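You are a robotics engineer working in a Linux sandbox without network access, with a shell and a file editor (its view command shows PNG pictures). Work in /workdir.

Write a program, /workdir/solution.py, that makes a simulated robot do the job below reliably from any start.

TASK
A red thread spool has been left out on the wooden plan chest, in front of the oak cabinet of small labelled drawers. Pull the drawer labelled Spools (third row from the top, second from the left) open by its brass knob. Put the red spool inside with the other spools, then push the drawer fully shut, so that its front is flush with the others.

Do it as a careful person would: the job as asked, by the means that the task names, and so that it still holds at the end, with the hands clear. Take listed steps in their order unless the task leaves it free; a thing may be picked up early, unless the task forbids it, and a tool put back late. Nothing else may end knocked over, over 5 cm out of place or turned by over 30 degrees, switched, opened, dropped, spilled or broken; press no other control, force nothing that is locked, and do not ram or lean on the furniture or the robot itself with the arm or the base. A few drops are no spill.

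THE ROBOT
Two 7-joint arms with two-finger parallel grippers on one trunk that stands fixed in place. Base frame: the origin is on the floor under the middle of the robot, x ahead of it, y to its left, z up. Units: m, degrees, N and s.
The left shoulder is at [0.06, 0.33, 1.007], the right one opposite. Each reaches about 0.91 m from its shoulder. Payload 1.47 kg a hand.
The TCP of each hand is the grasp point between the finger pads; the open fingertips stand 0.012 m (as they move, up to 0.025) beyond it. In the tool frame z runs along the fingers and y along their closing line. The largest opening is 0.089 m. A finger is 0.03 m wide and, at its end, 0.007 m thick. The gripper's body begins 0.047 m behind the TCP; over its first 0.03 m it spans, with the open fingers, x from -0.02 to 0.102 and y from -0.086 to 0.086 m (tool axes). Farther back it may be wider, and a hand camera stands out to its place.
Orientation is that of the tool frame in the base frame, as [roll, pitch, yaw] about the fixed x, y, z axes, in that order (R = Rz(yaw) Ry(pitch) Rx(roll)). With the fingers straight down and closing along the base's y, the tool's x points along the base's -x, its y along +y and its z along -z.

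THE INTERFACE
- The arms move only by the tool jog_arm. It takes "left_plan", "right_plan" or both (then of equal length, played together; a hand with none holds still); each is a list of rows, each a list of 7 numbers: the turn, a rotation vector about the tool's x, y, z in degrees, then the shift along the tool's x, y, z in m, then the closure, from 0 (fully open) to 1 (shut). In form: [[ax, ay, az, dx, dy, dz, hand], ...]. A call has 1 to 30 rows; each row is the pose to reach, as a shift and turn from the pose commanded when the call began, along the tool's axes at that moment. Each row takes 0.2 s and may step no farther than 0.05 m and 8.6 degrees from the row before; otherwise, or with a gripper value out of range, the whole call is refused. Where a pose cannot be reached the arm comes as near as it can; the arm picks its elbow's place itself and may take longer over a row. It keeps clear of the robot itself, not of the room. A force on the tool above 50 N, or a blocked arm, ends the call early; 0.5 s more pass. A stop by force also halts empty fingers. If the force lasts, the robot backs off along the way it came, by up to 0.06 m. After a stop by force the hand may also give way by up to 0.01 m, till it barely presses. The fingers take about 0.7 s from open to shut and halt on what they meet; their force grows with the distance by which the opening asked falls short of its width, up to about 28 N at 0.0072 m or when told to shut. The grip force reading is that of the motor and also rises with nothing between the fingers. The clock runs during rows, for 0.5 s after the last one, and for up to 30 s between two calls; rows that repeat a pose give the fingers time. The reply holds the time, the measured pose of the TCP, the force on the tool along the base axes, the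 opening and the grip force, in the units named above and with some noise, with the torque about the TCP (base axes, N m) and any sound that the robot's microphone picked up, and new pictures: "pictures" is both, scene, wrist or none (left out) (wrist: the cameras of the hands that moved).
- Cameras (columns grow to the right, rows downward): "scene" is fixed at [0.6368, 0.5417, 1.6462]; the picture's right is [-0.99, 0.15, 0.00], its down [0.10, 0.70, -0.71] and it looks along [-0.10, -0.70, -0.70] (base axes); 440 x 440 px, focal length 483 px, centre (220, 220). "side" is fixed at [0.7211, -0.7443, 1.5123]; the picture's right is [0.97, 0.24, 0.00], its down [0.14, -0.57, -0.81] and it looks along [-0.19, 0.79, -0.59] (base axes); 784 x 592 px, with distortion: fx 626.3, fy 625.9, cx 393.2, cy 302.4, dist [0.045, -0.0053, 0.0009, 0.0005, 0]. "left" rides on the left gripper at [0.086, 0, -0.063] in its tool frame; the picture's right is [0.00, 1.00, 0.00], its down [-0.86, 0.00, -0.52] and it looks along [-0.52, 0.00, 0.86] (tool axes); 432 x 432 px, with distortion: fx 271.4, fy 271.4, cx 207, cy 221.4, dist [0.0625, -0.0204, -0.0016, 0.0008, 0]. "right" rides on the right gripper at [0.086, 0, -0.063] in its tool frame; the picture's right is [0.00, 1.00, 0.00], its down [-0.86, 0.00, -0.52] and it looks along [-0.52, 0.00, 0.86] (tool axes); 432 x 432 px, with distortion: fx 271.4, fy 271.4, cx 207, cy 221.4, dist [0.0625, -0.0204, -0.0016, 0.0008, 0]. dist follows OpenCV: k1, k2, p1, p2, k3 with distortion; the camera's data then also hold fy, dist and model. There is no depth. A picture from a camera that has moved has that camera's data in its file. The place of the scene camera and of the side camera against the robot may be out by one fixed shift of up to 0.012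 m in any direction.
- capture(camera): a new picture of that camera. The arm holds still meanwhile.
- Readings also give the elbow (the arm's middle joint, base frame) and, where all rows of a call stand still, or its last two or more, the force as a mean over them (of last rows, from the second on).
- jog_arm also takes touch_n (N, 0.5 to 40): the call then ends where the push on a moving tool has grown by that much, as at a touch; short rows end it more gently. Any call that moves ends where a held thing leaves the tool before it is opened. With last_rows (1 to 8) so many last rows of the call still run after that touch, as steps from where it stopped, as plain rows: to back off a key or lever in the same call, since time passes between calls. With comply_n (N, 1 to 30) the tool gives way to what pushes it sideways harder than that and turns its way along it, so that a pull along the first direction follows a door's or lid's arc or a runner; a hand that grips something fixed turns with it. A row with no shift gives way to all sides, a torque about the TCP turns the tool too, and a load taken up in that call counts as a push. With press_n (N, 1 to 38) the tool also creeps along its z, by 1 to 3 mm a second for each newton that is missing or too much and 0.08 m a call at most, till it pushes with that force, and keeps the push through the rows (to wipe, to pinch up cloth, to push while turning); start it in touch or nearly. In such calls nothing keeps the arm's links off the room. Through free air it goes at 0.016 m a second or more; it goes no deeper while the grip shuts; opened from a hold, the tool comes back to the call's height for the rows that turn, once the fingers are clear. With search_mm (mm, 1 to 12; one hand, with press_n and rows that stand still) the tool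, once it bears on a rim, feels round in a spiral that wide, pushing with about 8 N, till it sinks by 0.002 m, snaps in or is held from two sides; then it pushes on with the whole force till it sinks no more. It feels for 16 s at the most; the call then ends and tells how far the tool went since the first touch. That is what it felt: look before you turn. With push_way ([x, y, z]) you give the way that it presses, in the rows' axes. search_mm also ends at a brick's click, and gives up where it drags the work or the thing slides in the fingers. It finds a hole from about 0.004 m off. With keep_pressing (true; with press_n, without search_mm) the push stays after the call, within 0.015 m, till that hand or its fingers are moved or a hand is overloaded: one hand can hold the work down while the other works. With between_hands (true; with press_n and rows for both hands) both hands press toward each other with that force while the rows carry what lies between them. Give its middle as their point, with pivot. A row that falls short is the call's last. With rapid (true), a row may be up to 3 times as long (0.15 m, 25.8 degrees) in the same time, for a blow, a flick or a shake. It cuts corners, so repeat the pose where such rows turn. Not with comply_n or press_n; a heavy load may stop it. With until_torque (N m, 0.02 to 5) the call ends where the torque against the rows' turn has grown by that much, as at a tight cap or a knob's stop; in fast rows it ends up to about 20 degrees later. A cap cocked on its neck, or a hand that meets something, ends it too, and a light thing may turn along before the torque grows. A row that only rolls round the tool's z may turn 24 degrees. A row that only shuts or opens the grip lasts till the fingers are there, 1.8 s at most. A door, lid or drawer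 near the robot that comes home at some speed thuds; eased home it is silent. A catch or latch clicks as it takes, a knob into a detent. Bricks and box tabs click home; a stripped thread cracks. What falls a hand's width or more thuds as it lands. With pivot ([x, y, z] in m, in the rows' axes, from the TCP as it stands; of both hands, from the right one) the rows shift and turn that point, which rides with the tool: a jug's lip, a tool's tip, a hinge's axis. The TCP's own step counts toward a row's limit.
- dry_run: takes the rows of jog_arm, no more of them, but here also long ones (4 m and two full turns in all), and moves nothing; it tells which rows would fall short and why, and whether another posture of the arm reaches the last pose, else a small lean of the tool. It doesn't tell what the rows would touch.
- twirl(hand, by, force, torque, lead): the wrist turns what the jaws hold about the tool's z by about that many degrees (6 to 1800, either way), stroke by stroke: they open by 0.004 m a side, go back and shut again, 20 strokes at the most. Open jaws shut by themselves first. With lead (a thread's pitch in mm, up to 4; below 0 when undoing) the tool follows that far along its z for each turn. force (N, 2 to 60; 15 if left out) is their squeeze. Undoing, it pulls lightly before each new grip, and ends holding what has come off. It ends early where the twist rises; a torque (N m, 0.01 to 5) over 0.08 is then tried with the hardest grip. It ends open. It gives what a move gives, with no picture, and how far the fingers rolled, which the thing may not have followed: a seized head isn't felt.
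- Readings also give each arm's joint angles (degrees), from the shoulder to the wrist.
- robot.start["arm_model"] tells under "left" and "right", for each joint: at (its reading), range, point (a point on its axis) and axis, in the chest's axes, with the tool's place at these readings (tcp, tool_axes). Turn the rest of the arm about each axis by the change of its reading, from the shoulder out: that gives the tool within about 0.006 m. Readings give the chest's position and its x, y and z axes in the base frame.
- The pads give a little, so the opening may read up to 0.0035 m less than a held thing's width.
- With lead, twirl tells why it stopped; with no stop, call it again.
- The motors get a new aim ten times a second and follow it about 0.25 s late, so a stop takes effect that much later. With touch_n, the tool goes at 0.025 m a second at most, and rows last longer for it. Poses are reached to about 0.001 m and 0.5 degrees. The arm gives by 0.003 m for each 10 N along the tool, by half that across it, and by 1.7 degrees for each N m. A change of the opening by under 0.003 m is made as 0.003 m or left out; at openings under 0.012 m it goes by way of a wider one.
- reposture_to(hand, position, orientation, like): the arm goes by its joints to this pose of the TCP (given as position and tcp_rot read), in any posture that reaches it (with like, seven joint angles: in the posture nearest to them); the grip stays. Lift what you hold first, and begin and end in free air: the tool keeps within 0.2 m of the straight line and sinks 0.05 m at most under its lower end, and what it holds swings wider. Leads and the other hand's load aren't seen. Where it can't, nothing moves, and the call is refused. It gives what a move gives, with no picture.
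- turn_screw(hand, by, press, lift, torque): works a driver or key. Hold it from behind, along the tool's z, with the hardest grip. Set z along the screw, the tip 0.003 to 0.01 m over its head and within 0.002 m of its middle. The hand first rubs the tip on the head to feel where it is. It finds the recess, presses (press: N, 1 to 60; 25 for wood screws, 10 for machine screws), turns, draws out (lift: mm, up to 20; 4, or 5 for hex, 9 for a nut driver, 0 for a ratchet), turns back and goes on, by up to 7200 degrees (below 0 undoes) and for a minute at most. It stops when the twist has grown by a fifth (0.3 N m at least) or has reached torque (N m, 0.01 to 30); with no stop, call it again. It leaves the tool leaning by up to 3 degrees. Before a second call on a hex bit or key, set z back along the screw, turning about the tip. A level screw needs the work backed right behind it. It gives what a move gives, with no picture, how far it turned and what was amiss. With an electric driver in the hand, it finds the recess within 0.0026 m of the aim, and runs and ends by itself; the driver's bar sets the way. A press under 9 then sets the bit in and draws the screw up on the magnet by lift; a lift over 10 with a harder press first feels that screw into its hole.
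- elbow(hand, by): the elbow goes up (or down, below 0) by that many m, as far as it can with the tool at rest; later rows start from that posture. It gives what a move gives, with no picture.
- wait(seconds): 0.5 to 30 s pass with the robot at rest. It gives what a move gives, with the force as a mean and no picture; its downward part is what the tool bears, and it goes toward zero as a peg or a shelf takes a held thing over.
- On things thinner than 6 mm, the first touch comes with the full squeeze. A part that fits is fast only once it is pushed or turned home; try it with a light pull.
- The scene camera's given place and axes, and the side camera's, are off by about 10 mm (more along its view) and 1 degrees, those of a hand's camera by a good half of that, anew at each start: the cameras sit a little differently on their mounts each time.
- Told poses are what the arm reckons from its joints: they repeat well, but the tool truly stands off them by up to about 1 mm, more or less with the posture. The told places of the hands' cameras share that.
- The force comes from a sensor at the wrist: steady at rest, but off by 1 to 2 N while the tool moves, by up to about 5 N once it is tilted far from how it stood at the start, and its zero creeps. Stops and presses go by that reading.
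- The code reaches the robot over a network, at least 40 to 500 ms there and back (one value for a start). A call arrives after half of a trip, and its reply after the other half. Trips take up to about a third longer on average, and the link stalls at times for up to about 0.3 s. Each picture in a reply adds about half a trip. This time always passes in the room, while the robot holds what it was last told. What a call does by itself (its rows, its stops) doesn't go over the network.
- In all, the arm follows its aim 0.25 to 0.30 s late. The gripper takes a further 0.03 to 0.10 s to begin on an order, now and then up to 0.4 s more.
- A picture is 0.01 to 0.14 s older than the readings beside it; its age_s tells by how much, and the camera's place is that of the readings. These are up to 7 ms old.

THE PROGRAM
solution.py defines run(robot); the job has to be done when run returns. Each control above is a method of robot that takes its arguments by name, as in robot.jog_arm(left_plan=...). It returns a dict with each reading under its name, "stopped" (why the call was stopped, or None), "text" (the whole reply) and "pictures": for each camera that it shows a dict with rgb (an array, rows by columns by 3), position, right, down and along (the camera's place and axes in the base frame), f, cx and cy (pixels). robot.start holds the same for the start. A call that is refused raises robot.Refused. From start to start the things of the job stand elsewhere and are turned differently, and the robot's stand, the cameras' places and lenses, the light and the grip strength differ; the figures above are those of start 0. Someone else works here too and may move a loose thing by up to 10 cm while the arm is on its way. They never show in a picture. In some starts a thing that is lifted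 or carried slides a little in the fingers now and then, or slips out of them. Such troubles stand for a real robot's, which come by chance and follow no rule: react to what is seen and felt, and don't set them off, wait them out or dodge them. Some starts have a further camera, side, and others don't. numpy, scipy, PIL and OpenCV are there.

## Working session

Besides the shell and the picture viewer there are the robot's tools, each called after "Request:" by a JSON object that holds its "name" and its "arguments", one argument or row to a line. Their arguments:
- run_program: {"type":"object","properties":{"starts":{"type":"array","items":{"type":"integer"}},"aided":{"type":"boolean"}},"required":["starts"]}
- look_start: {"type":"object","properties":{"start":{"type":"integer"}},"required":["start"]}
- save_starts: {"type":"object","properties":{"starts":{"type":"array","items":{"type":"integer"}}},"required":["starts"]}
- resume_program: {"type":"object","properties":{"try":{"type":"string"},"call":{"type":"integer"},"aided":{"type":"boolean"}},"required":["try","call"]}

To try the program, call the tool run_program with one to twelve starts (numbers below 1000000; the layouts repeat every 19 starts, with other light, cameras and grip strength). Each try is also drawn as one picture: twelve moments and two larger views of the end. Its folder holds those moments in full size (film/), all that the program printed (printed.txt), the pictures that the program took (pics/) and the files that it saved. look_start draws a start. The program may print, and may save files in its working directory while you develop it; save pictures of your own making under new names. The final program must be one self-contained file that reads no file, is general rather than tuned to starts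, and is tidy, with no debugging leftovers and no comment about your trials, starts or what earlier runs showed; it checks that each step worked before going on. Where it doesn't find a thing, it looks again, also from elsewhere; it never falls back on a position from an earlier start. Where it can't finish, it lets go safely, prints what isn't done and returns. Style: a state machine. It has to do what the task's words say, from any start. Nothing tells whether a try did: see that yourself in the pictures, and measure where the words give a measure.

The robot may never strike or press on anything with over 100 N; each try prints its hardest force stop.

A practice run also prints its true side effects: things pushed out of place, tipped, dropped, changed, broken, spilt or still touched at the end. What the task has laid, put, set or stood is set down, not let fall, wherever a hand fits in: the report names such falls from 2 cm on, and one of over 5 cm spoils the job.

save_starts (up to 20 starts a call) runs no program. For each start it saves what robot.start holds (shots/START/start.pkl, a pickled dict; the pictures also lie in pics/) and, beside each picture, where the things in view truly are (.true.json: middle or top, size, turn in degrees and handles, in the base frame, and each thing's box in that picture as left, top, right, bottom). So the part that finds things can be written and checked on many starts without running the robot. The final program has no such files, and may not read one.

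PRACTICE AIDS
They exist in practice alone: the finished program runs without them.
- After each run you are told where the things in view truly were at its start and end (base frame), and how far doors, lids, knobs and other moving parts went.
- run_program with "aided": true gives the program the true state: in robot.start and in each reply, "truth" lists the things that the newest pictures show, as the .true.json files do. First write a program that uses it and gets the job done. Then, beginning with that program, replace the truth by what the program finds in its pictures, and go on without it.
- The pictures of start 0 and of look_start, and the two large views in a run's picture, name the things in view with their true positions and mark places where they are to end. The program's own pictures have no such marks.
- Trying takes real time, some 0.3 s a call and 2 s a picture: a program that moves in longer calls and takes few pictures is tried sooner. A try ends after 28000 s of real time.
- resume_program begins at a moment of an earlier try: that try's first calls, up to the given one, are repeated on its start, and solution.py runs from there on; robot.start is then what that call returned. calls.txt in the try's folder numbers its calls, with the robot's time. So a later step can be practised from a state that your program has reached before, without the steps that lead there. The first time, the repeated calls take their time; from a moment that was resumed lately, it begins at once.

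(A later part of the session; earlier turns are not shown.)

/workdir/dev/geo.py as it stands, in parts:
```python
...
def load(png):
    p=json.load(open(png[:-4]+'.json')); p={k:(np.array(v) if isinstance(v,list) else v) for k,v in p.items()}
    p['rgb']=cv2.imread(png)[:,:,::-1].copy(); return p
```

```bash
cd /workdir/dev; cat kin.py lab.py geo.py B.py
```

```text
import numpy as np, math
from scipy.spatial.transform import Rotation as Rot
np.set_printoptions(precision=3, suppress=True, linewidth=200)

def rotm(a, t):
    K = np.array([[0, -a[2], a[1]], [a[2], 0, -a[0]], [-a[1], a[0], 0]])
    return np.eye(3) + math.sin(t) * K + (1 - math.cos(t)) * K @ K

class Arm:
    def __init__(s, start, hand):
        m = start['arm_model'][hand]
        C = np.array(start['chest axes']).T; c = np.array(start['chest position'])
        s.q0 = np.radians(m['at']); s.lim = np.radians(m['range'])
        s.pts = np.array(m['point']) @ C.T + c
        s.ax = np.array(m['axis']) @ C.T; s.ax /= np.linalg.norm(s.ax, axis=1)[:, None]
        s.tcp = C @ m['tcp'] + c
        s.R = Rot.from_matrix(C @ np.array(m['tool_axes']).T).as_matrix()
    def fk(s, q):
        R = np.eye(3); t = np.zeros(3); P = []; A = []
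        for i in range(7):
            P.append(R @ s.pts[i] + t); A.append(R @ s.ax[i])
            Q = rotm(s.ax[i], q[i] - s.q0[i])
            t = t + R @ (s.pts[i] - Q @ s.pts[i]); R = R @ Q
        return R @ s.tcp + t, R @ s.R, np.array(P), np.array(A)
    def ik(s, p, R, q, pref=None, it=60):
        q = np.array(q, float)
        for k in range(it):
            pp, RR, P, A = s.fk(q)
            e = np.r_[p - pp, 0.3 * Rot.from_matrix(R @ RR.T).as_rotvec()]
            J = np.vstack([np.cross(A, pp - P).T, 0.3 * A.T])
            Ji = J.T @ np.linalg.inv(J @ J.T + 1e-4 * np.eye(6))
            dq = Ji @ e
            if pref is not None and k < it - 10:
                dq += (np.eye(7) - Ji @ J) @ (0.2 * (pref - q) * np.array([0, 0, 1, 0, 0, 0, 0]))
            elif np.linalg.norm(e) < 1e-4: break
            n = np.abs(dq).max()
            q = np.clip(q + dq * min(1, 0.3 / max(n, 1e-9)), s.lim[:, 0] + 0.03, s.lim[:, 1] - 0.03)
        return q, np.linalg.norm(e)

def tool(tilt, yaw=0.0, roll=0.0):
    R0 = np.diag([-1.0, 1.0, -1.0])
    return Rot.from_euler('z', yaw, degrees=True).as_matrix() @ Rot.from_euler('y', -tilt, degrees=True).as_matrix() @ R0 @ Rot.from_euler('z', roll, degrees=True).as_matrix()
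import numpy as np, cv2
from geo import *
from scipy.optimize import least_squares
def rays(pic, uv):
    K=np.array([[pic['f'],0,pic['cx']],[0,pic.get('fy',pic['f']),pic['cy']],[0,0,1]])
    n=cv2.undistortPoints(np.asarray(uv,float).reshape(-1,1,2),K,np.array(pic.get('dist',np.zeros(5)))).reshape(-1,2)
    return np.c_[n,np.ones(len(n))]
def axes(pic): return np.array([pic['right'],pic['down'],pic['along']],float).T
def find_labels(pic, normal=np.array([1.,0,0])):
    img=cv2.GaussianBlur(pic['rgb'].astype(np.float32),(0,0),0.8)
    ratio=(img[...,2]+3)/(img[...,0]+3)
    H,W=ratio.shape; A=axes(pic); side=np.cross([0,0,1.],normal)
    found=[]
    for thr in np.arange(0.40,0.92,0.03):
        cs,_=cv2.findContours((ratio>thr).astype(np.uint8),cv2.RETR_LIST,cv2.CHAIN_APPROX_NONE)
        for c in cs:
            if not 25<len(c)<700: continue
            area=cv2.contourArea(c,oriented=True)
            if area>-60: continue
            c=c[:,0]
            if c.min()<2 or c[:,0].max()>W-3 or c[:,1].max()>H-3: continue
            r=rays(pic,c)@A.T; d=r@normal
            if d.min()<0.2: continue
            flat=np.c_[r@side/d,r[:,2]/d].astype(np.float32)
            m=cv2.moments(flat); (_,_),(w,h),ang=cv2.minAreaRect(flat)
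            size=flat.max(0)-flat.min(0)
            if m['m00']<0.8*w*h or not 1.7<size[0]/size[1]<3.6: continue
            cen=np.array([m['m10'],m['m01']])/m['m00']
            for f in found:
                if np.abs(f[0][:2]-cen).max()<0.3*size[1]: f.append(np.r_[cen,size]); break
            else: found.append([np.r_[cen,size]])
    out=[]
    for f in found:
        if len(f)<3: continue
        a,b,w,h=np.median(f,0); r=A.T@(normal+a*side+[0,0,b])
        out.append((r/r[2],w,h,len(f)))
    return out
import numpy as np, cv2, pickle, json
from scipy.spatial.transform import Rotation as Rot
def proj(pic, X):
    X=np.asarray(X,float); d=X-np.array(pic['position'])
    z=d@np.array(pic['along']); x=d@np.array(pic['right'])/z; y=d@np.array(pic['down'])/z
    k1,k2,p1,p2,k3=pic.get('dist',np.zeros(5))
    r2=x*x+y*y; g=1+k1*r2+k2*r2*r2+k3*r2**3
    return np.stack([pic['f']*(x*g+2*p1*x*y+p2*(r2+2*x*x))+pic['cx'], pic.get('fy',pic['f'])*(y*g+p1*(r2+2*y*y)+2*p2*x*y)+pic['cy']],-1)
def ortho(pic,o,a,b,ar,br,res):
    A,B=np.meshgrid(np.arange(ar[0],ar[1],res),np.arange(br[0],br[1],res))
    uv=proj(pic,np.array(o)+A[...,None]*np.array(a)+B[...,None]*np.array(b)).astype(np.float32)
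    return cv2.remap(pic['rgb'],uv[...,0],uv[...,1],cv2.INTER_CUBIC)
def grid(im,ar,br,res,st=0.02):
    im=im.copy()
    for v in np.arange(np.ceil(ar[0]/st)*st,ar[1],st):
        u=int(round((v-ar[0])/res)); im[::4,min(u,im.shape[1]-1)]=(0,255,0); cv2.putText(im,'%d'%round(v*1000),(u-10,12),0,0.35,(255,255,0))
    for v in np.arange(np.ceil(br[0]/st)*st,br[1],st):
        u=int(round((v-br[0])/res)); im[min(u,im.shape[0]-1),::4]=(0,255,0); cv2.putText(im,'%d'%round(v*1000),(0,u),0,0.35,(255,255,0))
    return im
def load(png):
    p=json.load(open(png[:-4]+'.json')); p={k:(np.array(v) if isinstance(v,list) else v) for k,v in p.items()}
    p['rgb']=cv2.imread(png)[:,:,::-1].copy(); return p
class B:
    def __init__(s, robot):
        s.r = robot; s.last = dict(robot.start); s.grip = {'left': 0.0, 'right': 0.0}; s.n = 0
    def upd(s, rep):
        s.last.update(rep); return rep
    def pose(s, h):
        return np.array(s.last[h + '_position']), Rot.from_euler('xyz', s.last[h + '_tcp_rot'], degrees=True).as_matrix()
    def show(s, h, tag=''):
        L = s.last
        print(tag, 't', L['time_s'], h, L[h+'_position'], L[h+'_tcp_rot'], 'F', L[h+'_wrist_force'], 'T', L[h+'_ft_torque'], 'gap', L[h+'_finger_gap'], L[h+'_finger_force'], 'q', L[h+'_joint angles'], 'el', L[h+'_elbow'], 'stop', L['stopped'])
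    def move(s, h, p=None, R=None, grip=None, step=0.035, astep=6.0, hold=0, tag='', **kw):
        if grip is not None: s.grip[h] = grip
        while True:
            p0, R0 = s.pose(h)
            pp = p0 if p is None else np.array(p, float); RR = R0 if R is None else R
            d = R0.T @ (pp - p0); w = Rot.from_matrix(R0.T @ RR).as_rotvec(degrees=True)
            n = max(1, math.ceil(np.linalg.norm(d) / step), math.ceil(np.linalg.norm(w) / astep))
            m = min(n, 30 - hold)
            rows = [[*(w * k / n), *(d * k / n), s.grip[h]] for k in range(1, m + 1)]
            rows += [rows[-1]] * hold
            rep = s.upd(s.r.jog_arm(**{h + '_plan': [[float(x) for x in r] for r in rows]}, **kw))
            if m == n or rep['stopped']: break
        s.show(h, tag)
        return rep
    def shot(s, cam, tag):
        rep = s.r.capture(camera=cam)
        pic = rep['pictures'][cam]
        s.n += 1
        pickle.dump({'pic': pic, 'state': {k: v for k, v in s.last.items() if k != 'pictures'}, 'truth': rep.get('truth')}, open(f'shot_{s.n:02d}_{cam}_{tag}.pkl', 'wb'))
        return rep
    def rep(s, h, p, R, seed):
        arm = Arm(s.r.start, h)
        q, e = arm.ik(np.array(p, float), R, np.radians(seed), pref=np.zeros(7))
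        rep = s.upd(s.r.reposture_to(hand=h, position=[float(x) for x in p], orientation=[float(x) for x in Rot.from_matrix(R).as_euler('xyz', degrees=True)], like=[float(x) for x in np.degrees(q)]))
        s.show(h, 'rep')
        return rep
import pickle
```

```bash
cd /workdir/dev; cat t5.py t4.py mont.py; cat ../runs/006_start1/log.txt; ls ../runs/006_start1 ../runs/006_start1/pics | head -120
```

```text
import sys; sys.path.insert(0,'dev')
from lab import *
import glob
np.set_printoptions(precision=4,suppress=True,linewidth=200)
def S(n): return pickle.load(open(glob.glob('runs/006_start1/shot_%02d*'%n)[0],'rb'))
obs=[]
for n,h in [(1,1),(3,0),(4,0),(5,0),(6,0)]:
    pic=S(n)['pic']; L=find_labels(pic); A=axes(pic); k=0
    for r,w,hh,_ in L:
        d=A@r; t=(0.876-pic['position'][0])/d[0]; X=pic['position']+t*d
        i=round((X[1]-0.123)/0.155); j=round((X[2]-0.943)/0.115)
        e=X[1:]-[0.123+i*0.155,0.943+j*0.115]
        if np.abs(e).max()<0.03: obs.append((pic,r,i,j,h)); k+=1
    print(n,len(L),k)
def res(x):
    out=[]
    for pic,r,i,j,h in obs:
        m=x[6*h:6*h+6]; dR=Rot.from_rotvec(m[3:]).as_matrix()
        X=x[12:15]+np.array([-np.sin(x[15])*i*x[16],np.cos(x[15])*i*x[16],j*x[17]])
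        c=dR.T@(axes(pic).T@(X-pic['position'])-m[:3])
        out+=list(271*(c[:2]/c[2]-r[:2]))
    return np.r_[out,0.3*x[:12]/np.tile(np.repeat([0.005,0.01],3),2)]
s=least_squares(res,np.r_[np.zeros(12),0.876,0.123,0.943,0,0.155,0.115],loss='soft_l1',f_scale=0.5)
print(s.x,np.median(np.abs(s.fun)),np.abs(s.fun).max())
print(np.sqrt(np.diag(np.linalg.inv(s.jac.T@s.jac)))*0.3)
def fix(pic,h):
    m=s.x[6*h:6*h+6]; p=dict(pic); A=axes(pic); p['position']=pic['position']+A@m[:3]; p['right'],p['down'],p['along']=(A@Rot.from_rotvec(m[3:]).as_matrix()).T; return p
ims=[]; t=np.linspace(0,2*np.pi,40)
for n,h,c in [(12,1,[0.766,-0.2]),(13,1,[0.766,-0.2]),(14,1,[0.766,-0.2]),(15,1,[0.766,-0.2]),(19,0,[0.704,-0.087]),(20,0,[0.704,-0.087]),(21,0,[0.704,-0.087]),(23,0,[0.704,-0.087])]:
    d=S(n); pic=fix(d['pic'],h)
    c=[q['centre'] for q in d['truth'] if q['name']=='thread spool' and q['centre'][2]<0.8][0]
    uv=proj(pic,np.array(c)); rad=int(271*0.032/np.linalg.norm(c-pic['position'])); u,v=uv.astype(int)
    im=pic['rgb'][max(0,v-rad):v+rad,u-rad:u+rad]; k=220/(2*rad); o=np.array([u-rad,max(0,v-rad)])
    f=cv2.GaussianBlur(im.astype(np.float32),(0,0),0.7)+2
    big=lambda a: cv2.resize(a,None,fx=k,fy=k,interpolation=cv2.INTER_CUBIC)[:219,:219]
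    g=np.log(f[...,1]/f[...,0]); b=np.log(f[...,2]/f[...,0]); g0,b0=np.median(g),np.median(b)
    print(n,c,'table',g0,b0,'g min',np.percentile(g-g0,1),'b at',np.median((b-b0)[g-g0<=np.percentile(g-g0,1.5)]),'top',[(round(float(a[int(q[1]-o[1]),int(q[0]-o[0])]),2)) for q in [proj(pic,np.array([c[0],c[1],0.776]))] for a in (cv2.blur(g-g0,(5,5)),cv2.blur(b-b0,(5,5)))])
    v1=big((255*(im/255.)**0.7).astype(np.uint8)).copy()
    for z,r in((0.776,0.0138),(0.74,0.0138)):
        P=(proj(pic,np.c_[c[0]+r*np.cos(t),c[1]+r*np.sin(t),0*t+z])-o+0.5)*k-0.5
        for q in P: cv2.circle(v1,tuple(np.round(q).astype(int)),0,(0,255,0),1)
    gray=lambda a: np.repeat(np.clip(big(a)*300+180,0,255).astype(np.uint8)[...,None],3,2)
    ims.append(np.vstack([cv2.resize(a,(219,219)) for a in (v1,gray(g-g0),gray(b-b0))]))
cv2.imwrite('dev/a.png',np.hstack(ims)[:,:,::-1])
# table outline
for n,h in[(3,0),(1,1),(8,0),(12,1)]:
    pic=fix(S(n)['pic'],h)
im=[grid(ortho(fix(S(n)['pic'],h),[0.8765,0.123,0.74],[0,-1,0],[-1,0,0],(-0.35,0.85),(-0.05,0.4),0.0015),(-0.35,0.85),(-0.05,0.4),0.0015,0.1) for n,h in[(4,0),(12,1)]]
cv2.imwrite('dev/b.png',np.hstack(im)[:,:,::-1])
import sys; sys.path.insert(0,'dev')
from kin import *
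import pickle, itertools
s=pickle.load(open('shots/0/start.pkl','rb'))
L=Arm(s,'left'); Rr=Arm(s,'right')
def ik(arm,p,R,seed):
    q,e=arm.ik(np.array(p),R,np.radians(seed),pref=np.zeros(7)); return round(float(e),3),np.degrees(q).round()
print('knob')
for tilt in (80,):
  for y in (0.073,0.173):
    for x in (0.85,0.80,0.59,0.50):
        print(tilt,y,x,ik(L,[x,y,0.905],tool(tilt,0,180),[20,20,0,120,20,-50,0]))
print('right pick')
for lean in (25,30,35,45):
    for p in ([0.66,-0.25,0.785],[0.785,-0.15,0.785],[0.6,-0.1,0.785],[0.66,-0.02,0.785]):
        az=np.degrees(np.arctan2(p[1]+0.33,p[0]-0.06))
        print(lean,p,ik(Rr,p,tool(lean,az,180),[20,30,0,90,0,30,0]))
def boxpts(lo,hi,st=0.004):
    ax=[np.linspace(a,b,max(2,int((b-a)/st)+1)) for a,b in zip(lo,hi)]
    G=np.stack(np.meshgrid(*ax,indexing='ij'),-1).reshape(-1,3)
    return G[((G==lo)|(G==hi)).sum(1)>=2]
def hand(g):
    h=g/2; P=[]
    for sg in(1,-1):
        f=[boxpts([-.016,h,-.022],[.016,h+.007,.0235]),boxpts([-.008,h,-.022],[.008,h+.012,.014]),boxpts([-.014,h,-.05],[.014,h+.016,-.022])]
        t=np.linspace(0,1,12)[:,None]
        for x in(-.007,.007):
            f.append(np.array([x,h+.014,-.02])*(1-t)+t*np.array([x,h+.051,-.045])); f.append(np.array([x,.053,-.07])*(1-t)+t*np.array([x,h+.051,-.045]))
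        P.append(np.vstack(f)*[1,sg,1])
    P+=[boxpts([-.022,-.053,-.1],[.028,.053,-.047]),boxpts([-.037,-.05,-.2],[.037,.05,-.1],.01),boxpts([-.058,-.017,-.125],[-.035,.017,-.083]),boxpts([.068,-.017,-.102],[.106,.017,-.06])]
    return np.vstack(P)
def sdb(P,lo,hi):
    d=np.maximum(np.array(lo)-P,P-np.array(hi)); return (np.linalg.norm(np.maximum(d,0),axis=1)+np.minimum(d.max(1),0)).min()
def sdc(P,c):
    d=np.c_[np.hypot(P[:,0]-c[0],P[:,1]-c[1])-0.014,P[:,2]-0.911]; return (np.linalg.norm(np.maximum(d,0),axis=1)+np.minimum(d.max(1),0)).min()
Fx,Y,op=0.8775,0.123,0.207
f=Fx-op
sp=[(f+a-0.6475,Y+b-0.073) for a,b in [[0.694, 0.073],[0.697, 0.114],[0.693, 0.03],[0.739, 0.073],[0.741, 0.116],[0.785, 0.072],[0.785, 0.113],[0.787, 0.029]]]
H=hand(0.034); sh=np.array([0.06,0.33,1.007])
out=[]
for az,lean,side in itertools.product(range(-90,-39,5),range(15,41,5),(0,5,10)):
    R=tool(lean,az,180); hz=np.array([np.cos(np.radians(az)),np.sin(np.radians(az)),0])
    R=Rot.from_rotvec(hz*np.radians(side)).as_matrix()@R
    best=None
    for dx,dy in itertools.product(np.arange(-0.009,0.0091,0.003),np.arange(-0.002,0.0121,0.002)):
        c=np.array([f+0.0925+dx,Y-0.043+dy,0.875])
        up=Rot.from_rotvec(hz*np.radians(side)).as_matrix()[:,2]
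        tcp=c+up*0.031-R[:,2]*0.017
        P=tcp+H@R.T
        cl=[sdb(P,[f,Y-.07,.866],[f+.013,Y+.07,.969]),min(sdb(P,[f,Y-.067,.866],[Fx,Y-.0615,.943]),sdb(P,[f,Y+.0615,.866],[Fx,Y+.067,.943])),min(sdc(P[P[:,2]<0.93],q) for q in sp),sdb(P,[Fx-.029,-1,0],[2,1,1.2]),min(np.hypot(c[0]-q[0],c[1]-q[1])-0.028 for q in sp),c[1]-0.014-(Y-.0615)]
        if best is None or min(cl)>best[0]: best=(min(cl),dx,dy,np.array(cl)*1000,tcp)
    rr=[]
    for dz in(0,0.045):
        w=best[4]+[0,0,dz]-R[:,2]*0.247-sh; a=w@R[:,2]; rr.append(np.hypot(a,np.linalg.norm(w-a*R[:,2])-0.076))
    out.append((az,lean,side,best,rr))
for az,lean,side,b,rr in sorted(out,key=lambda o:-o[3][0]):
    if rr[1]<0.642 and b[0]>0.0025: print(az,lean,side,round(b[1],3),round(b[2],3),b[3].round(1),np.round(rr,3))
import sys, cv2, numpy as np
def mont(files, out, cols=3, size=None, flip=True):
    ims=[]
    for f in files:
        im=cv2.imread(f)
        if flip and ('left' in f or 'right' in f): im=im[::-1,::-1].copy()
        s=size or 432
        k=s/max(im.shape[:2]); im=cv2.resize(im,None,fx=k,fy=k,interpolation=cv2.INTER_CUBIC if k>1 else cv2.INTER_AREA)
        c=np.zeros((s,s,3),np.uint8); c[:im.shape[0],:im.shape[1]]=im[:s,:s]
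        t=f.split('/'); cv2.putText(c,(t[1][-10:]+' ' if len(t)>2 else '')+t[-1][:-4],(4,16),0,0.5,(0,255,0),1)
        ims.append(c)
    while len(ims)%cols: ims.append(np.zeros_like(ims[0]))
    cv2.imwrite(out,np.vstack([np.hstack(ims[i:i+cols]) for i in range(0,len(ims),cols)]))
if __name__=='__main__':
    mont(sys.argv[4:],sys.argv[1],int(sys.argv[2]),int(sys.argv[3]))
 2.4 right [0.4201, -0.2004, 1.1999] [180.0, 45.2, -179.8] F[1.9, 0.4, 1.1] g0.0888 q[  52  -48  -12  134  -42   61 -130]  
rep 6.1 right [0.3994, -0.3601, 1.1198] [179.9, -24.9, 0.0] F[1.2, 0.3, 0.8] g0.0888 q[ -5 -46  -1 138   2  63  -7]  
 8.9 left [0.4497, 0.1503, 1.2004] [-179.7, 49.9, -179.7] F[-0.1, 1.3, -0.3] g0.0888 q[  46  -38   -7  131  -44   52 -124]  
rep 12.5 left [0.4997, 0.1228, 1.0502] [179.6, -80.0, 0.4] F[0.8, 2.5, 0.1] g0.0888 q[ 49   5   4 148  59 -65 -23]  
 14.9 left [0.7051, 0.1233, 0.951] [180.0, -80.1, 0.1] F[0.8, 2.1, 0.3] g0.0888 q[ 37  41  -8 114  36 -56 -10]  
 17.2 left [0.8033, 0.1232, 0.9038] [179.7, -80.1, 0.3] F[0.9, 2.3, 0.1] g0.0448 q[ 32  60 -11  87  34 -46 -11]  
 20.2 left [0.8438, 0.1227, 0.9031] [-178.3, -79.8, -1.7] F[0.8, 2.2, 0.5] g0.0448 q[ 31  67 -14  73  38 -39 -14]  
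 22.0 left [0.8437, 0.1228, 0.9031] [-178.4, -79.8, -1.6] F[0.5, 3.7, 0.1] g0.0212 q[ 31  67 -14  73  38 -39 -14]  
pull 27.1 left [0.7454, 0.1228, 0.9032] [180.0, -80.2, 0.0] F[4.2, 1.6, 0.5] g0.0212 q[ 34  52  -8 102  34 -55  -8]  
pull 32.7 left [0.6379, 0.1229, 0.9029] [178.8, -79.9, 1.2] F[5.1, 2.6, 0.4] g0.0212 q[ 38  42  -5 125  36 -68  -5]  
 34.6 left [0.6379, 0.1229, 0.9029] [178.8, -79.9, 1.1] F[1.0, 2.3, 0.1] g0.0444 q[ 38  42  -5 125  36 -68  -5]  
 35.8 left [0.5819, 0.1232, 0.9037] [178.7, -79.9, 1.2] F[0.7, 2.3, 0.3] g0.0444 q[ 41  39  -2 135  40 -74  -3]  
 37.3 left [0.5433, 0.1217, 1.0327] [-178.8, -79.7, -1.3] F[1.0, 2.3, 0.4] g0.0888 q[ 46  12   0 143  52 -63 -20]  
rep 40.7 left [0.5736, 0.1234, 1.0999] [179.8, -30.0, -20.0] F[-0.4, 0.6, 0.3] g0.0888 q[ 22  -7   0 115  -1  43   3]  
 43.3 left [0.6939, 0.1228, 1.0317] [-180.0, -35.0, -19.8] F[-0.7, 0.6, 0.5] g0.0888 q[ 19  14  -1 103   3  28  -4]  
 46.1 left [0.7439, 0.1233, 0.9991] [-179.6, -35.1, -45.5] F[-0.9, 0.3, 1.1] g0.0888 q[  4  28  12  87  20  37 -46]  
 48.2 left [0.7544, 0.103, 1.0] [179.5, -35.0, -74.8] F[-0.3, -0.2, 1.5] g0.0888 q[ -2  45  20  58  19  64 -70]  
 52.0 left [0.5741, 0.2216, 1.0992] [-179.9, -30.0, -20.0] F[-0.5, 0.4, 0.3] g0.0888 q[ -6 -13  15 120  12  44 -17]  
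 54.1 left [0.4184, 0.3993, 1.1198] [179.9, -25.4, 0.3] F[-0.5, 0.5, 0.0] g0.0888 q[-15 -42   1 136   8  61 -17]  
 57.2 right [0.5911, -0.2333, 1.0358] [-180.0, -30.0, 10.2] F[1.3, 0.5, 0.4] g0.0888 q[  0  -8  10 126   2  32  -2]  
 59.5 right [0.6409, -0.2222, 0.8648] [-180.0, -30.0, 10.2] F[1.7, 0.8, 0.9] g0.0888 q[  4  17   6 126 -10   6   8]  
 62.3 right [0.7358, -0.2046, 0.824] [180.0, -30.0, 10.7] F[1.3, 0.7, 0.6] g0.058 q[  6  37   5 103 -10  11   7]  
 65.5 right [0.7583, -0.2014, 0.7849] [180.0, -30.0, 10.7] F[1.2, 0.7, 0.9] g0.058 q[  6  45   4  96 -10  10   7]  
 67.6 right [0.7582, -0.2014, 0.7848] [180.0, -30.0, 10.7] F[1.5, 0.6, 0.8] g0.0276 q[  6  45   4  96 -10   9   7]  
 69.5 right [0.758, -0.2014, 0.8051] [180.0, -29.9, 10.2] F[1.2, 0.4, 0.2] g0.0276 q[  6  43   4  96 -10  12   7]  
 72.5 right [0.6962, -0.09, 0.7996] [179.9, -30.3, 20.6] F[1.4, 0.6, 0.6] g0.0276 q[ 16  39   4 105 -12   7  10]  
down 76.9 right [0.6971, -0.0896, 0.7848] [179.9, -30.2, 20.6] F[1.4, 0.6, 0.8] g0.0276 q[ 17  41   3 104 -12   5  10] stopped in row 18 (right hand): the force on the tool change 
 78.4 right [0.6971, -0.0895, 0.7848] [179.9, -30.2, 20.6] F[1.3, 0.8, 0.6] g0.0444 q[ 17  41   3 104 -12   5  10]  
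 79.8 right [0.65, -0.1084, 0.8717] [-179.8, -30.0, 20.9] F[1.3, 0.6, 0.2] g0.0444 q[ 12  23   8 117 -10  11   7]  
 82.8 right [0.4504, -0.1994, 1.0509] [-180.0, -29.9, 20.6] F[1.5, 0.9, 0.6] g0.0444 q[  8 -35   9 146  11  40 -11]  
 85.0 right [0.4006, -0.4003, 1.1198] [180.0, -25.0, 0.1] F[1.6, 0.7, 0.8] g0.0444 q[ -7 -45  -5 138   1  63 -12]  
 88.3 left [0.4496, 0.1012, 1.0994] [-179.9, -30.2, -30.2] F[-0.8, 0.6, 0.8] g0.0888 q[  4 -30  22 132  18  46 -13]  
 90.2 left [0.5471, -0.003, 1.0345] [179.8, -29.5, -28.0] F[-0.7, 0.7, 0.5] g0.0888 q[ -2   2  38 115  -9  34  13]  
 92.6 left [0.5922, -0.0275, 0.8655] [-179.8, -30.2, -28.2] F[-0.8, 0.3, 0.7] g0.0888 q[ 10  28  24 112 -43  16  39]  
 95.4 left [0.677, -0.0731, 0.8241] [-179.8, -30.2, -27.7] F[-1.0, 0.6, 0.5] g0.058 q[ 16  48  21  85 -42  23  34]  
 98.6 left [0.6973, -0.0829, 0.7854] [179.7, -30.0, -27.9] F[-0.5, 0.5, 0.7] g0.058 q[ 18  56  20  77 -42  23  32]  
 100.7 left [0.6973, -0.0829, 0.7856] [179.7, -30.0, -27.9] F[-0.7, 0.5, 0.9] g0.0268 q[ 18  56  20  77 -42  23  32]  
 102.4 left [0.6965, -0.0837, 0.8045] [179.7, -30.0, -27.9] F[-0.4, 0.7, 0.1] g0.0268 q[ 17  54  21  77 -41  24  31]  
 105.8 left [0.6663, -0.084, 1.0142] [-179.4, -29.7, -28.4] F[-0.8, 0.4, 0.3] g0.0268 q[ 13  35  32  76 -31  46  23]  
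 109.0 left [0.7121, 0.0832, 1.0203] [179.8, -30.2, -44.9] F[-1.2, -0.1, 1.1] g0.0268 q[-19  33  48  86 -16  43 -18]  
 110.7 left [0.753, 0.0965, 0.9953] [-179.8, -30.1, -70.1] F[-0.4, 0.0, 1.2] g0.0268 q[-15  52  52  60 -16  62 -49]  
 112.7 left [0.7626, 0.0949, 0.963] [179.9, -29.8, -79.5] F[-0.3, 0.0, 1.3] g0.0268 q[ -9  61  51  46 -17  70 -60]  
 114.5 left [0.7627, 0.0945, 0.9657] [-179.9, -30.1, -80.4] F[-0.5, 0.0, 1.0] g0.0268 q[ -9  61  51  45 -17  71 -61]  
down 117.6 left [0.7624, 0.0951, 0.9294] [-180.0, -30.0, -79.9] F[-0.5, 0.1, 0.9] g0.0268 q[-12  62  51  52 -17  65 -61]  
down 120.9 left [0.7628, 0.0952, 0.9204] [-180.0, -30.0, -79.9] F[-0.2, -0.5, 1.7] g0.0268 q[-12  62  51  53 -17  64 -61] stopped in row 13 (left hand): the force on the tool changed 
 123.4 left [0.7628, 0.0952, 0.9204] [-180.0, -30.0, -79.9] F[-0.3, -0.1, 1.1] g0.0336 q[-12  62  51  53 -17  64 -61]  
 126.4 left [0.7626, 0.0949, 0.9649] [-180.0, -30.0, -79.9] F[-0.2, -0.1, 1.3] g0.0336 q[ -9  61  50  46 -16  71 -61]  
 128.5 left [0.7443, 0.1226, 1.0003] [179.6, -34.9, -45.0] F[-0.6, 0.3, 0.9] g0.0336 q[-23  36  47  86 -12  37 -27]  
 131.0 left [0.6938, 0.1237, 1.0289] [-180.0, -34.9, -20.1] F[-0.7, 0.9, 0.4] g0.0888 q[-14  17  35 103 -16  29   8]  
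 133.2 left [0.554, 0.1223, 1.0995] [180.0, -30.3, -20.0] F[-0.7, 0.7, 0.5] g0.0 q[-17 -14  36 118  11  43  -5]  
rep 136.9 left [0.5438, 0.1228, 1.0314] [-179.7, -80.0, -0.4] F[1.0, 2.3, 0.4] g0.0 q[ 43  12   2 143  51 -64 -20]  
 138.5 left [0.5846, 0.123, 0.9051] [-179.6, -80.1, -0.2] F[1.1, 2.4, 0.1] g0.0 q[ 39  39  -1 134  40 -74  -4]  
push 149.1 left [0.8091, 0.1231, 0.9048] [-179.3, -80.0, -0.5] F[-3.6, 4.0, 0.5] g0.0 q[ 31  60 -10  84  35 -45 -13]  
push 153.8 left [0.8228, 0.1234, 0.9053] [177.1, -80.0, 2.7] F[-2.7, 3.3, 1.0] g0.0 q[ 30  62 -10  80  35 -43 -12] stopped in row 20 (left hand): the force on the tool changed 
 155.4 left [0.7047, 0.1226, 0.9499] [-179.9, -79.7, -0.4] F[0.8, 2.4, 0.0] g0.0888 q[ 35  40  -6 114  35 -56 -11]  ../runs/006_start1:
calls.txt
film
film.png
log.txt
pics
printed.txt
shot_01_right_v1.pkl
shot_02_right_v2.pkl
shot_03_left_v1.pkl
shot_04_left_v2.pkl
shot_05_left_v3.pkl
shot_06_left_v4.pkl
shot_07_left_open.pkl
shot_08_left_top0.pkl
shot_09_left_top1.pkl
shot_10_left_top2.pkl
shot_11_left_top3.pkl
shot_12_right_far.pkl
shot_13_right_near.pkl
shot_14_right_over.pkl
shot_15_right_at.pkl
shot_16_right_held.pkl
shot_17_right_lift.pkl
shot_18_right_left_it.pkl
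shot_19_left_far.pkl
shot_20_left_near.pkl
shot_21_left_over.pkl
shot_22_left_at.pkl
shot_23_left_held.pkl
shot_24_left_lift.pkl
shot_25_left_above.pkl
shot_26_left_set.pkl
shot_27_scene_set.pkl
shot_28_side_set.pkl
shot_29_left_rel.pkl
shot_30_left_top4.pkl
shot_31_left_shut.pkl
solution.py

../runs/006_start1/pics:
000_left.json
000_left.png
000_right.json
000_right.png
000_scene.json
000_scene.png
000_side.json
000_side.png
002_right.json
002_right.png
005_right.json
005_right.png
007_left.json
007_left.png
010_left.json
010_left.png
012_left.json
012_left.png
014_left.json
014_left.png
025_left.json
025_left.png
028_left.json
028_left.png
030_left.json
030_left.png
033_left.json
033_left.png
035_left.json
035_left.png
041_right.json
041_right.png
043_right.json
043_right.png
046_right.json
046_right.png
048_right.json
048_right.png
051_right.json
051_right.png
053_right.json
053_right.png
059_right.json
059_right.png
066_left.json
066_left.png
068_left.json
068_left.png
071_left.json
071_left.png
073_left.json
073_left.png
076_left.json
076_left.png
078_left.json
078_left.png
084_left.json
084_left.png
089_left.json
089_left.png
090_scene.json
090_scene.png
091_side.json
091_side.png
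093_left.json
093_left.png
098_left.json
098_left.png
109_left.json
109_left.png
```

```bash
cd /workdir; python3 - <<'E'
import pickle, json, glob
s=pickle.load(open('shots/0/start.pkl','rb'))
print([k for k in s])
print(s['arm_model']['left'])
print(open(glob.glob('shots/0/pics/*scene.true.json')[0]).read()[:3000])
E
```

```text
['stopped', 'text', 'time_s', 'left_position', 'left_tcp_rot', 'left_wrist_force', 'left_ft_torque', 'left_finger_gap', 'left_finger_force', 'left_joint angles', 'left_elbow', 'right_position', 'right_tcp_rot', 'right_wrist_force', 'right_ft_torque', 'right_finger_gap', 'right_finger_force', 'right_joint angles', 'right_elbow', 'chest position', 'chest axes', 'pictures', 'arm_model']
{'at': [66.69, -26.97, -25.3, 101.28, -11.48, 103.15, -138.81], 'range': [[-175.0, 175.0], [-116.0, 118.0], [-175.0, 175.0], [-3.0, 181.0], [-175.0, 175.0], [-95.0, 178.0], [-175.0, 175.0]], 'point': [[0.06, 0.33, 0.0], [0.06, 0.33, 0.0], [0.0074, 0.452, 0.2611], [0.0448, 0.4221, 0.2827], [0.2928, 0.2254, 0.4346], [0.2928, 0.2254, 0.4346], [0.3501, 0.1753, 0.3376]], 'axis': [[0.0, 0.0, -1.0], [0.9183, 0.3958, 0.0], [0.1795, -0.4165, -0.8912], [0.6796, 0.7076, -0.1938], [-0.7327, 0.6413, -0.2278], [0.6586, 0.7525, 0.0], [-0.0003, 0.0002, 1.0]], 'slides': [False, False, False, False, False, False, False], 'tcp': [0.3501, 0.1753, 0.1878], 'tool_axes': [[-1.0, 0.0002, -0.0003], [0.0002, 1.0, -0.0002], [0.0003, -0.0002, -1.0]]}
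{"time_s": 0.0, "things": [{"name": "spools drawer", "centre": [0.933, 0.073, 0.897], "handles": [[0.804, 0.073, 0.901]], "moves": "slides", "axis": [-1.0, 0.0, 0.0], "now": 0.0, "shut_open": [0.0, 0.21], "box": [56, 294, 90, 398]}, {"name": "thread spool", "centre": [0.694, -0.25, 0.758], "size": [0.028, 0.027, 0.036], "yaw": 0.0, "tilt": 0, "foot_top_z": [0.74, 0.776], "box": [144, 246, 157, 265]}]}
```

View /workdir/runs/006_start1/film.png

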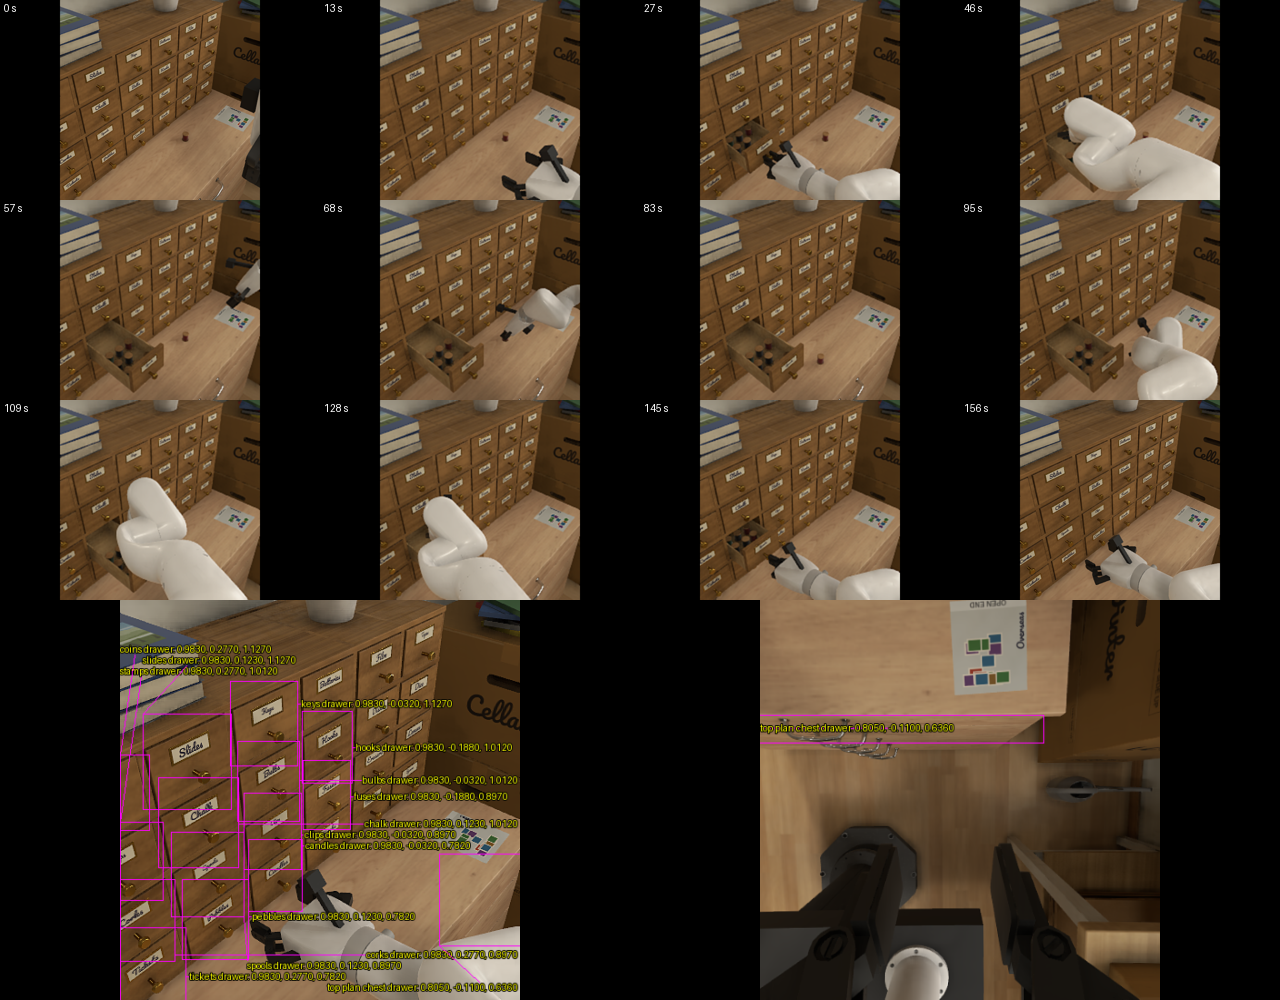

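```bash
cd /workdir; P=runs/006_start1/pics; python3 dev/mont.py dev/a.png 4 400 $P/002_right.png $P/005_right.png $P/007_left.png $P/010_left.png $P/012_left.png $P/014_left.png $P/025_left.png $P/028_left.png $P/030_left.png $P/033_left.png $P/041_right.png $P/043_right.png $P/046_right.png $P/051_right.png $P/084_left.png $P/098_left.png
```

```text
(no output)
```

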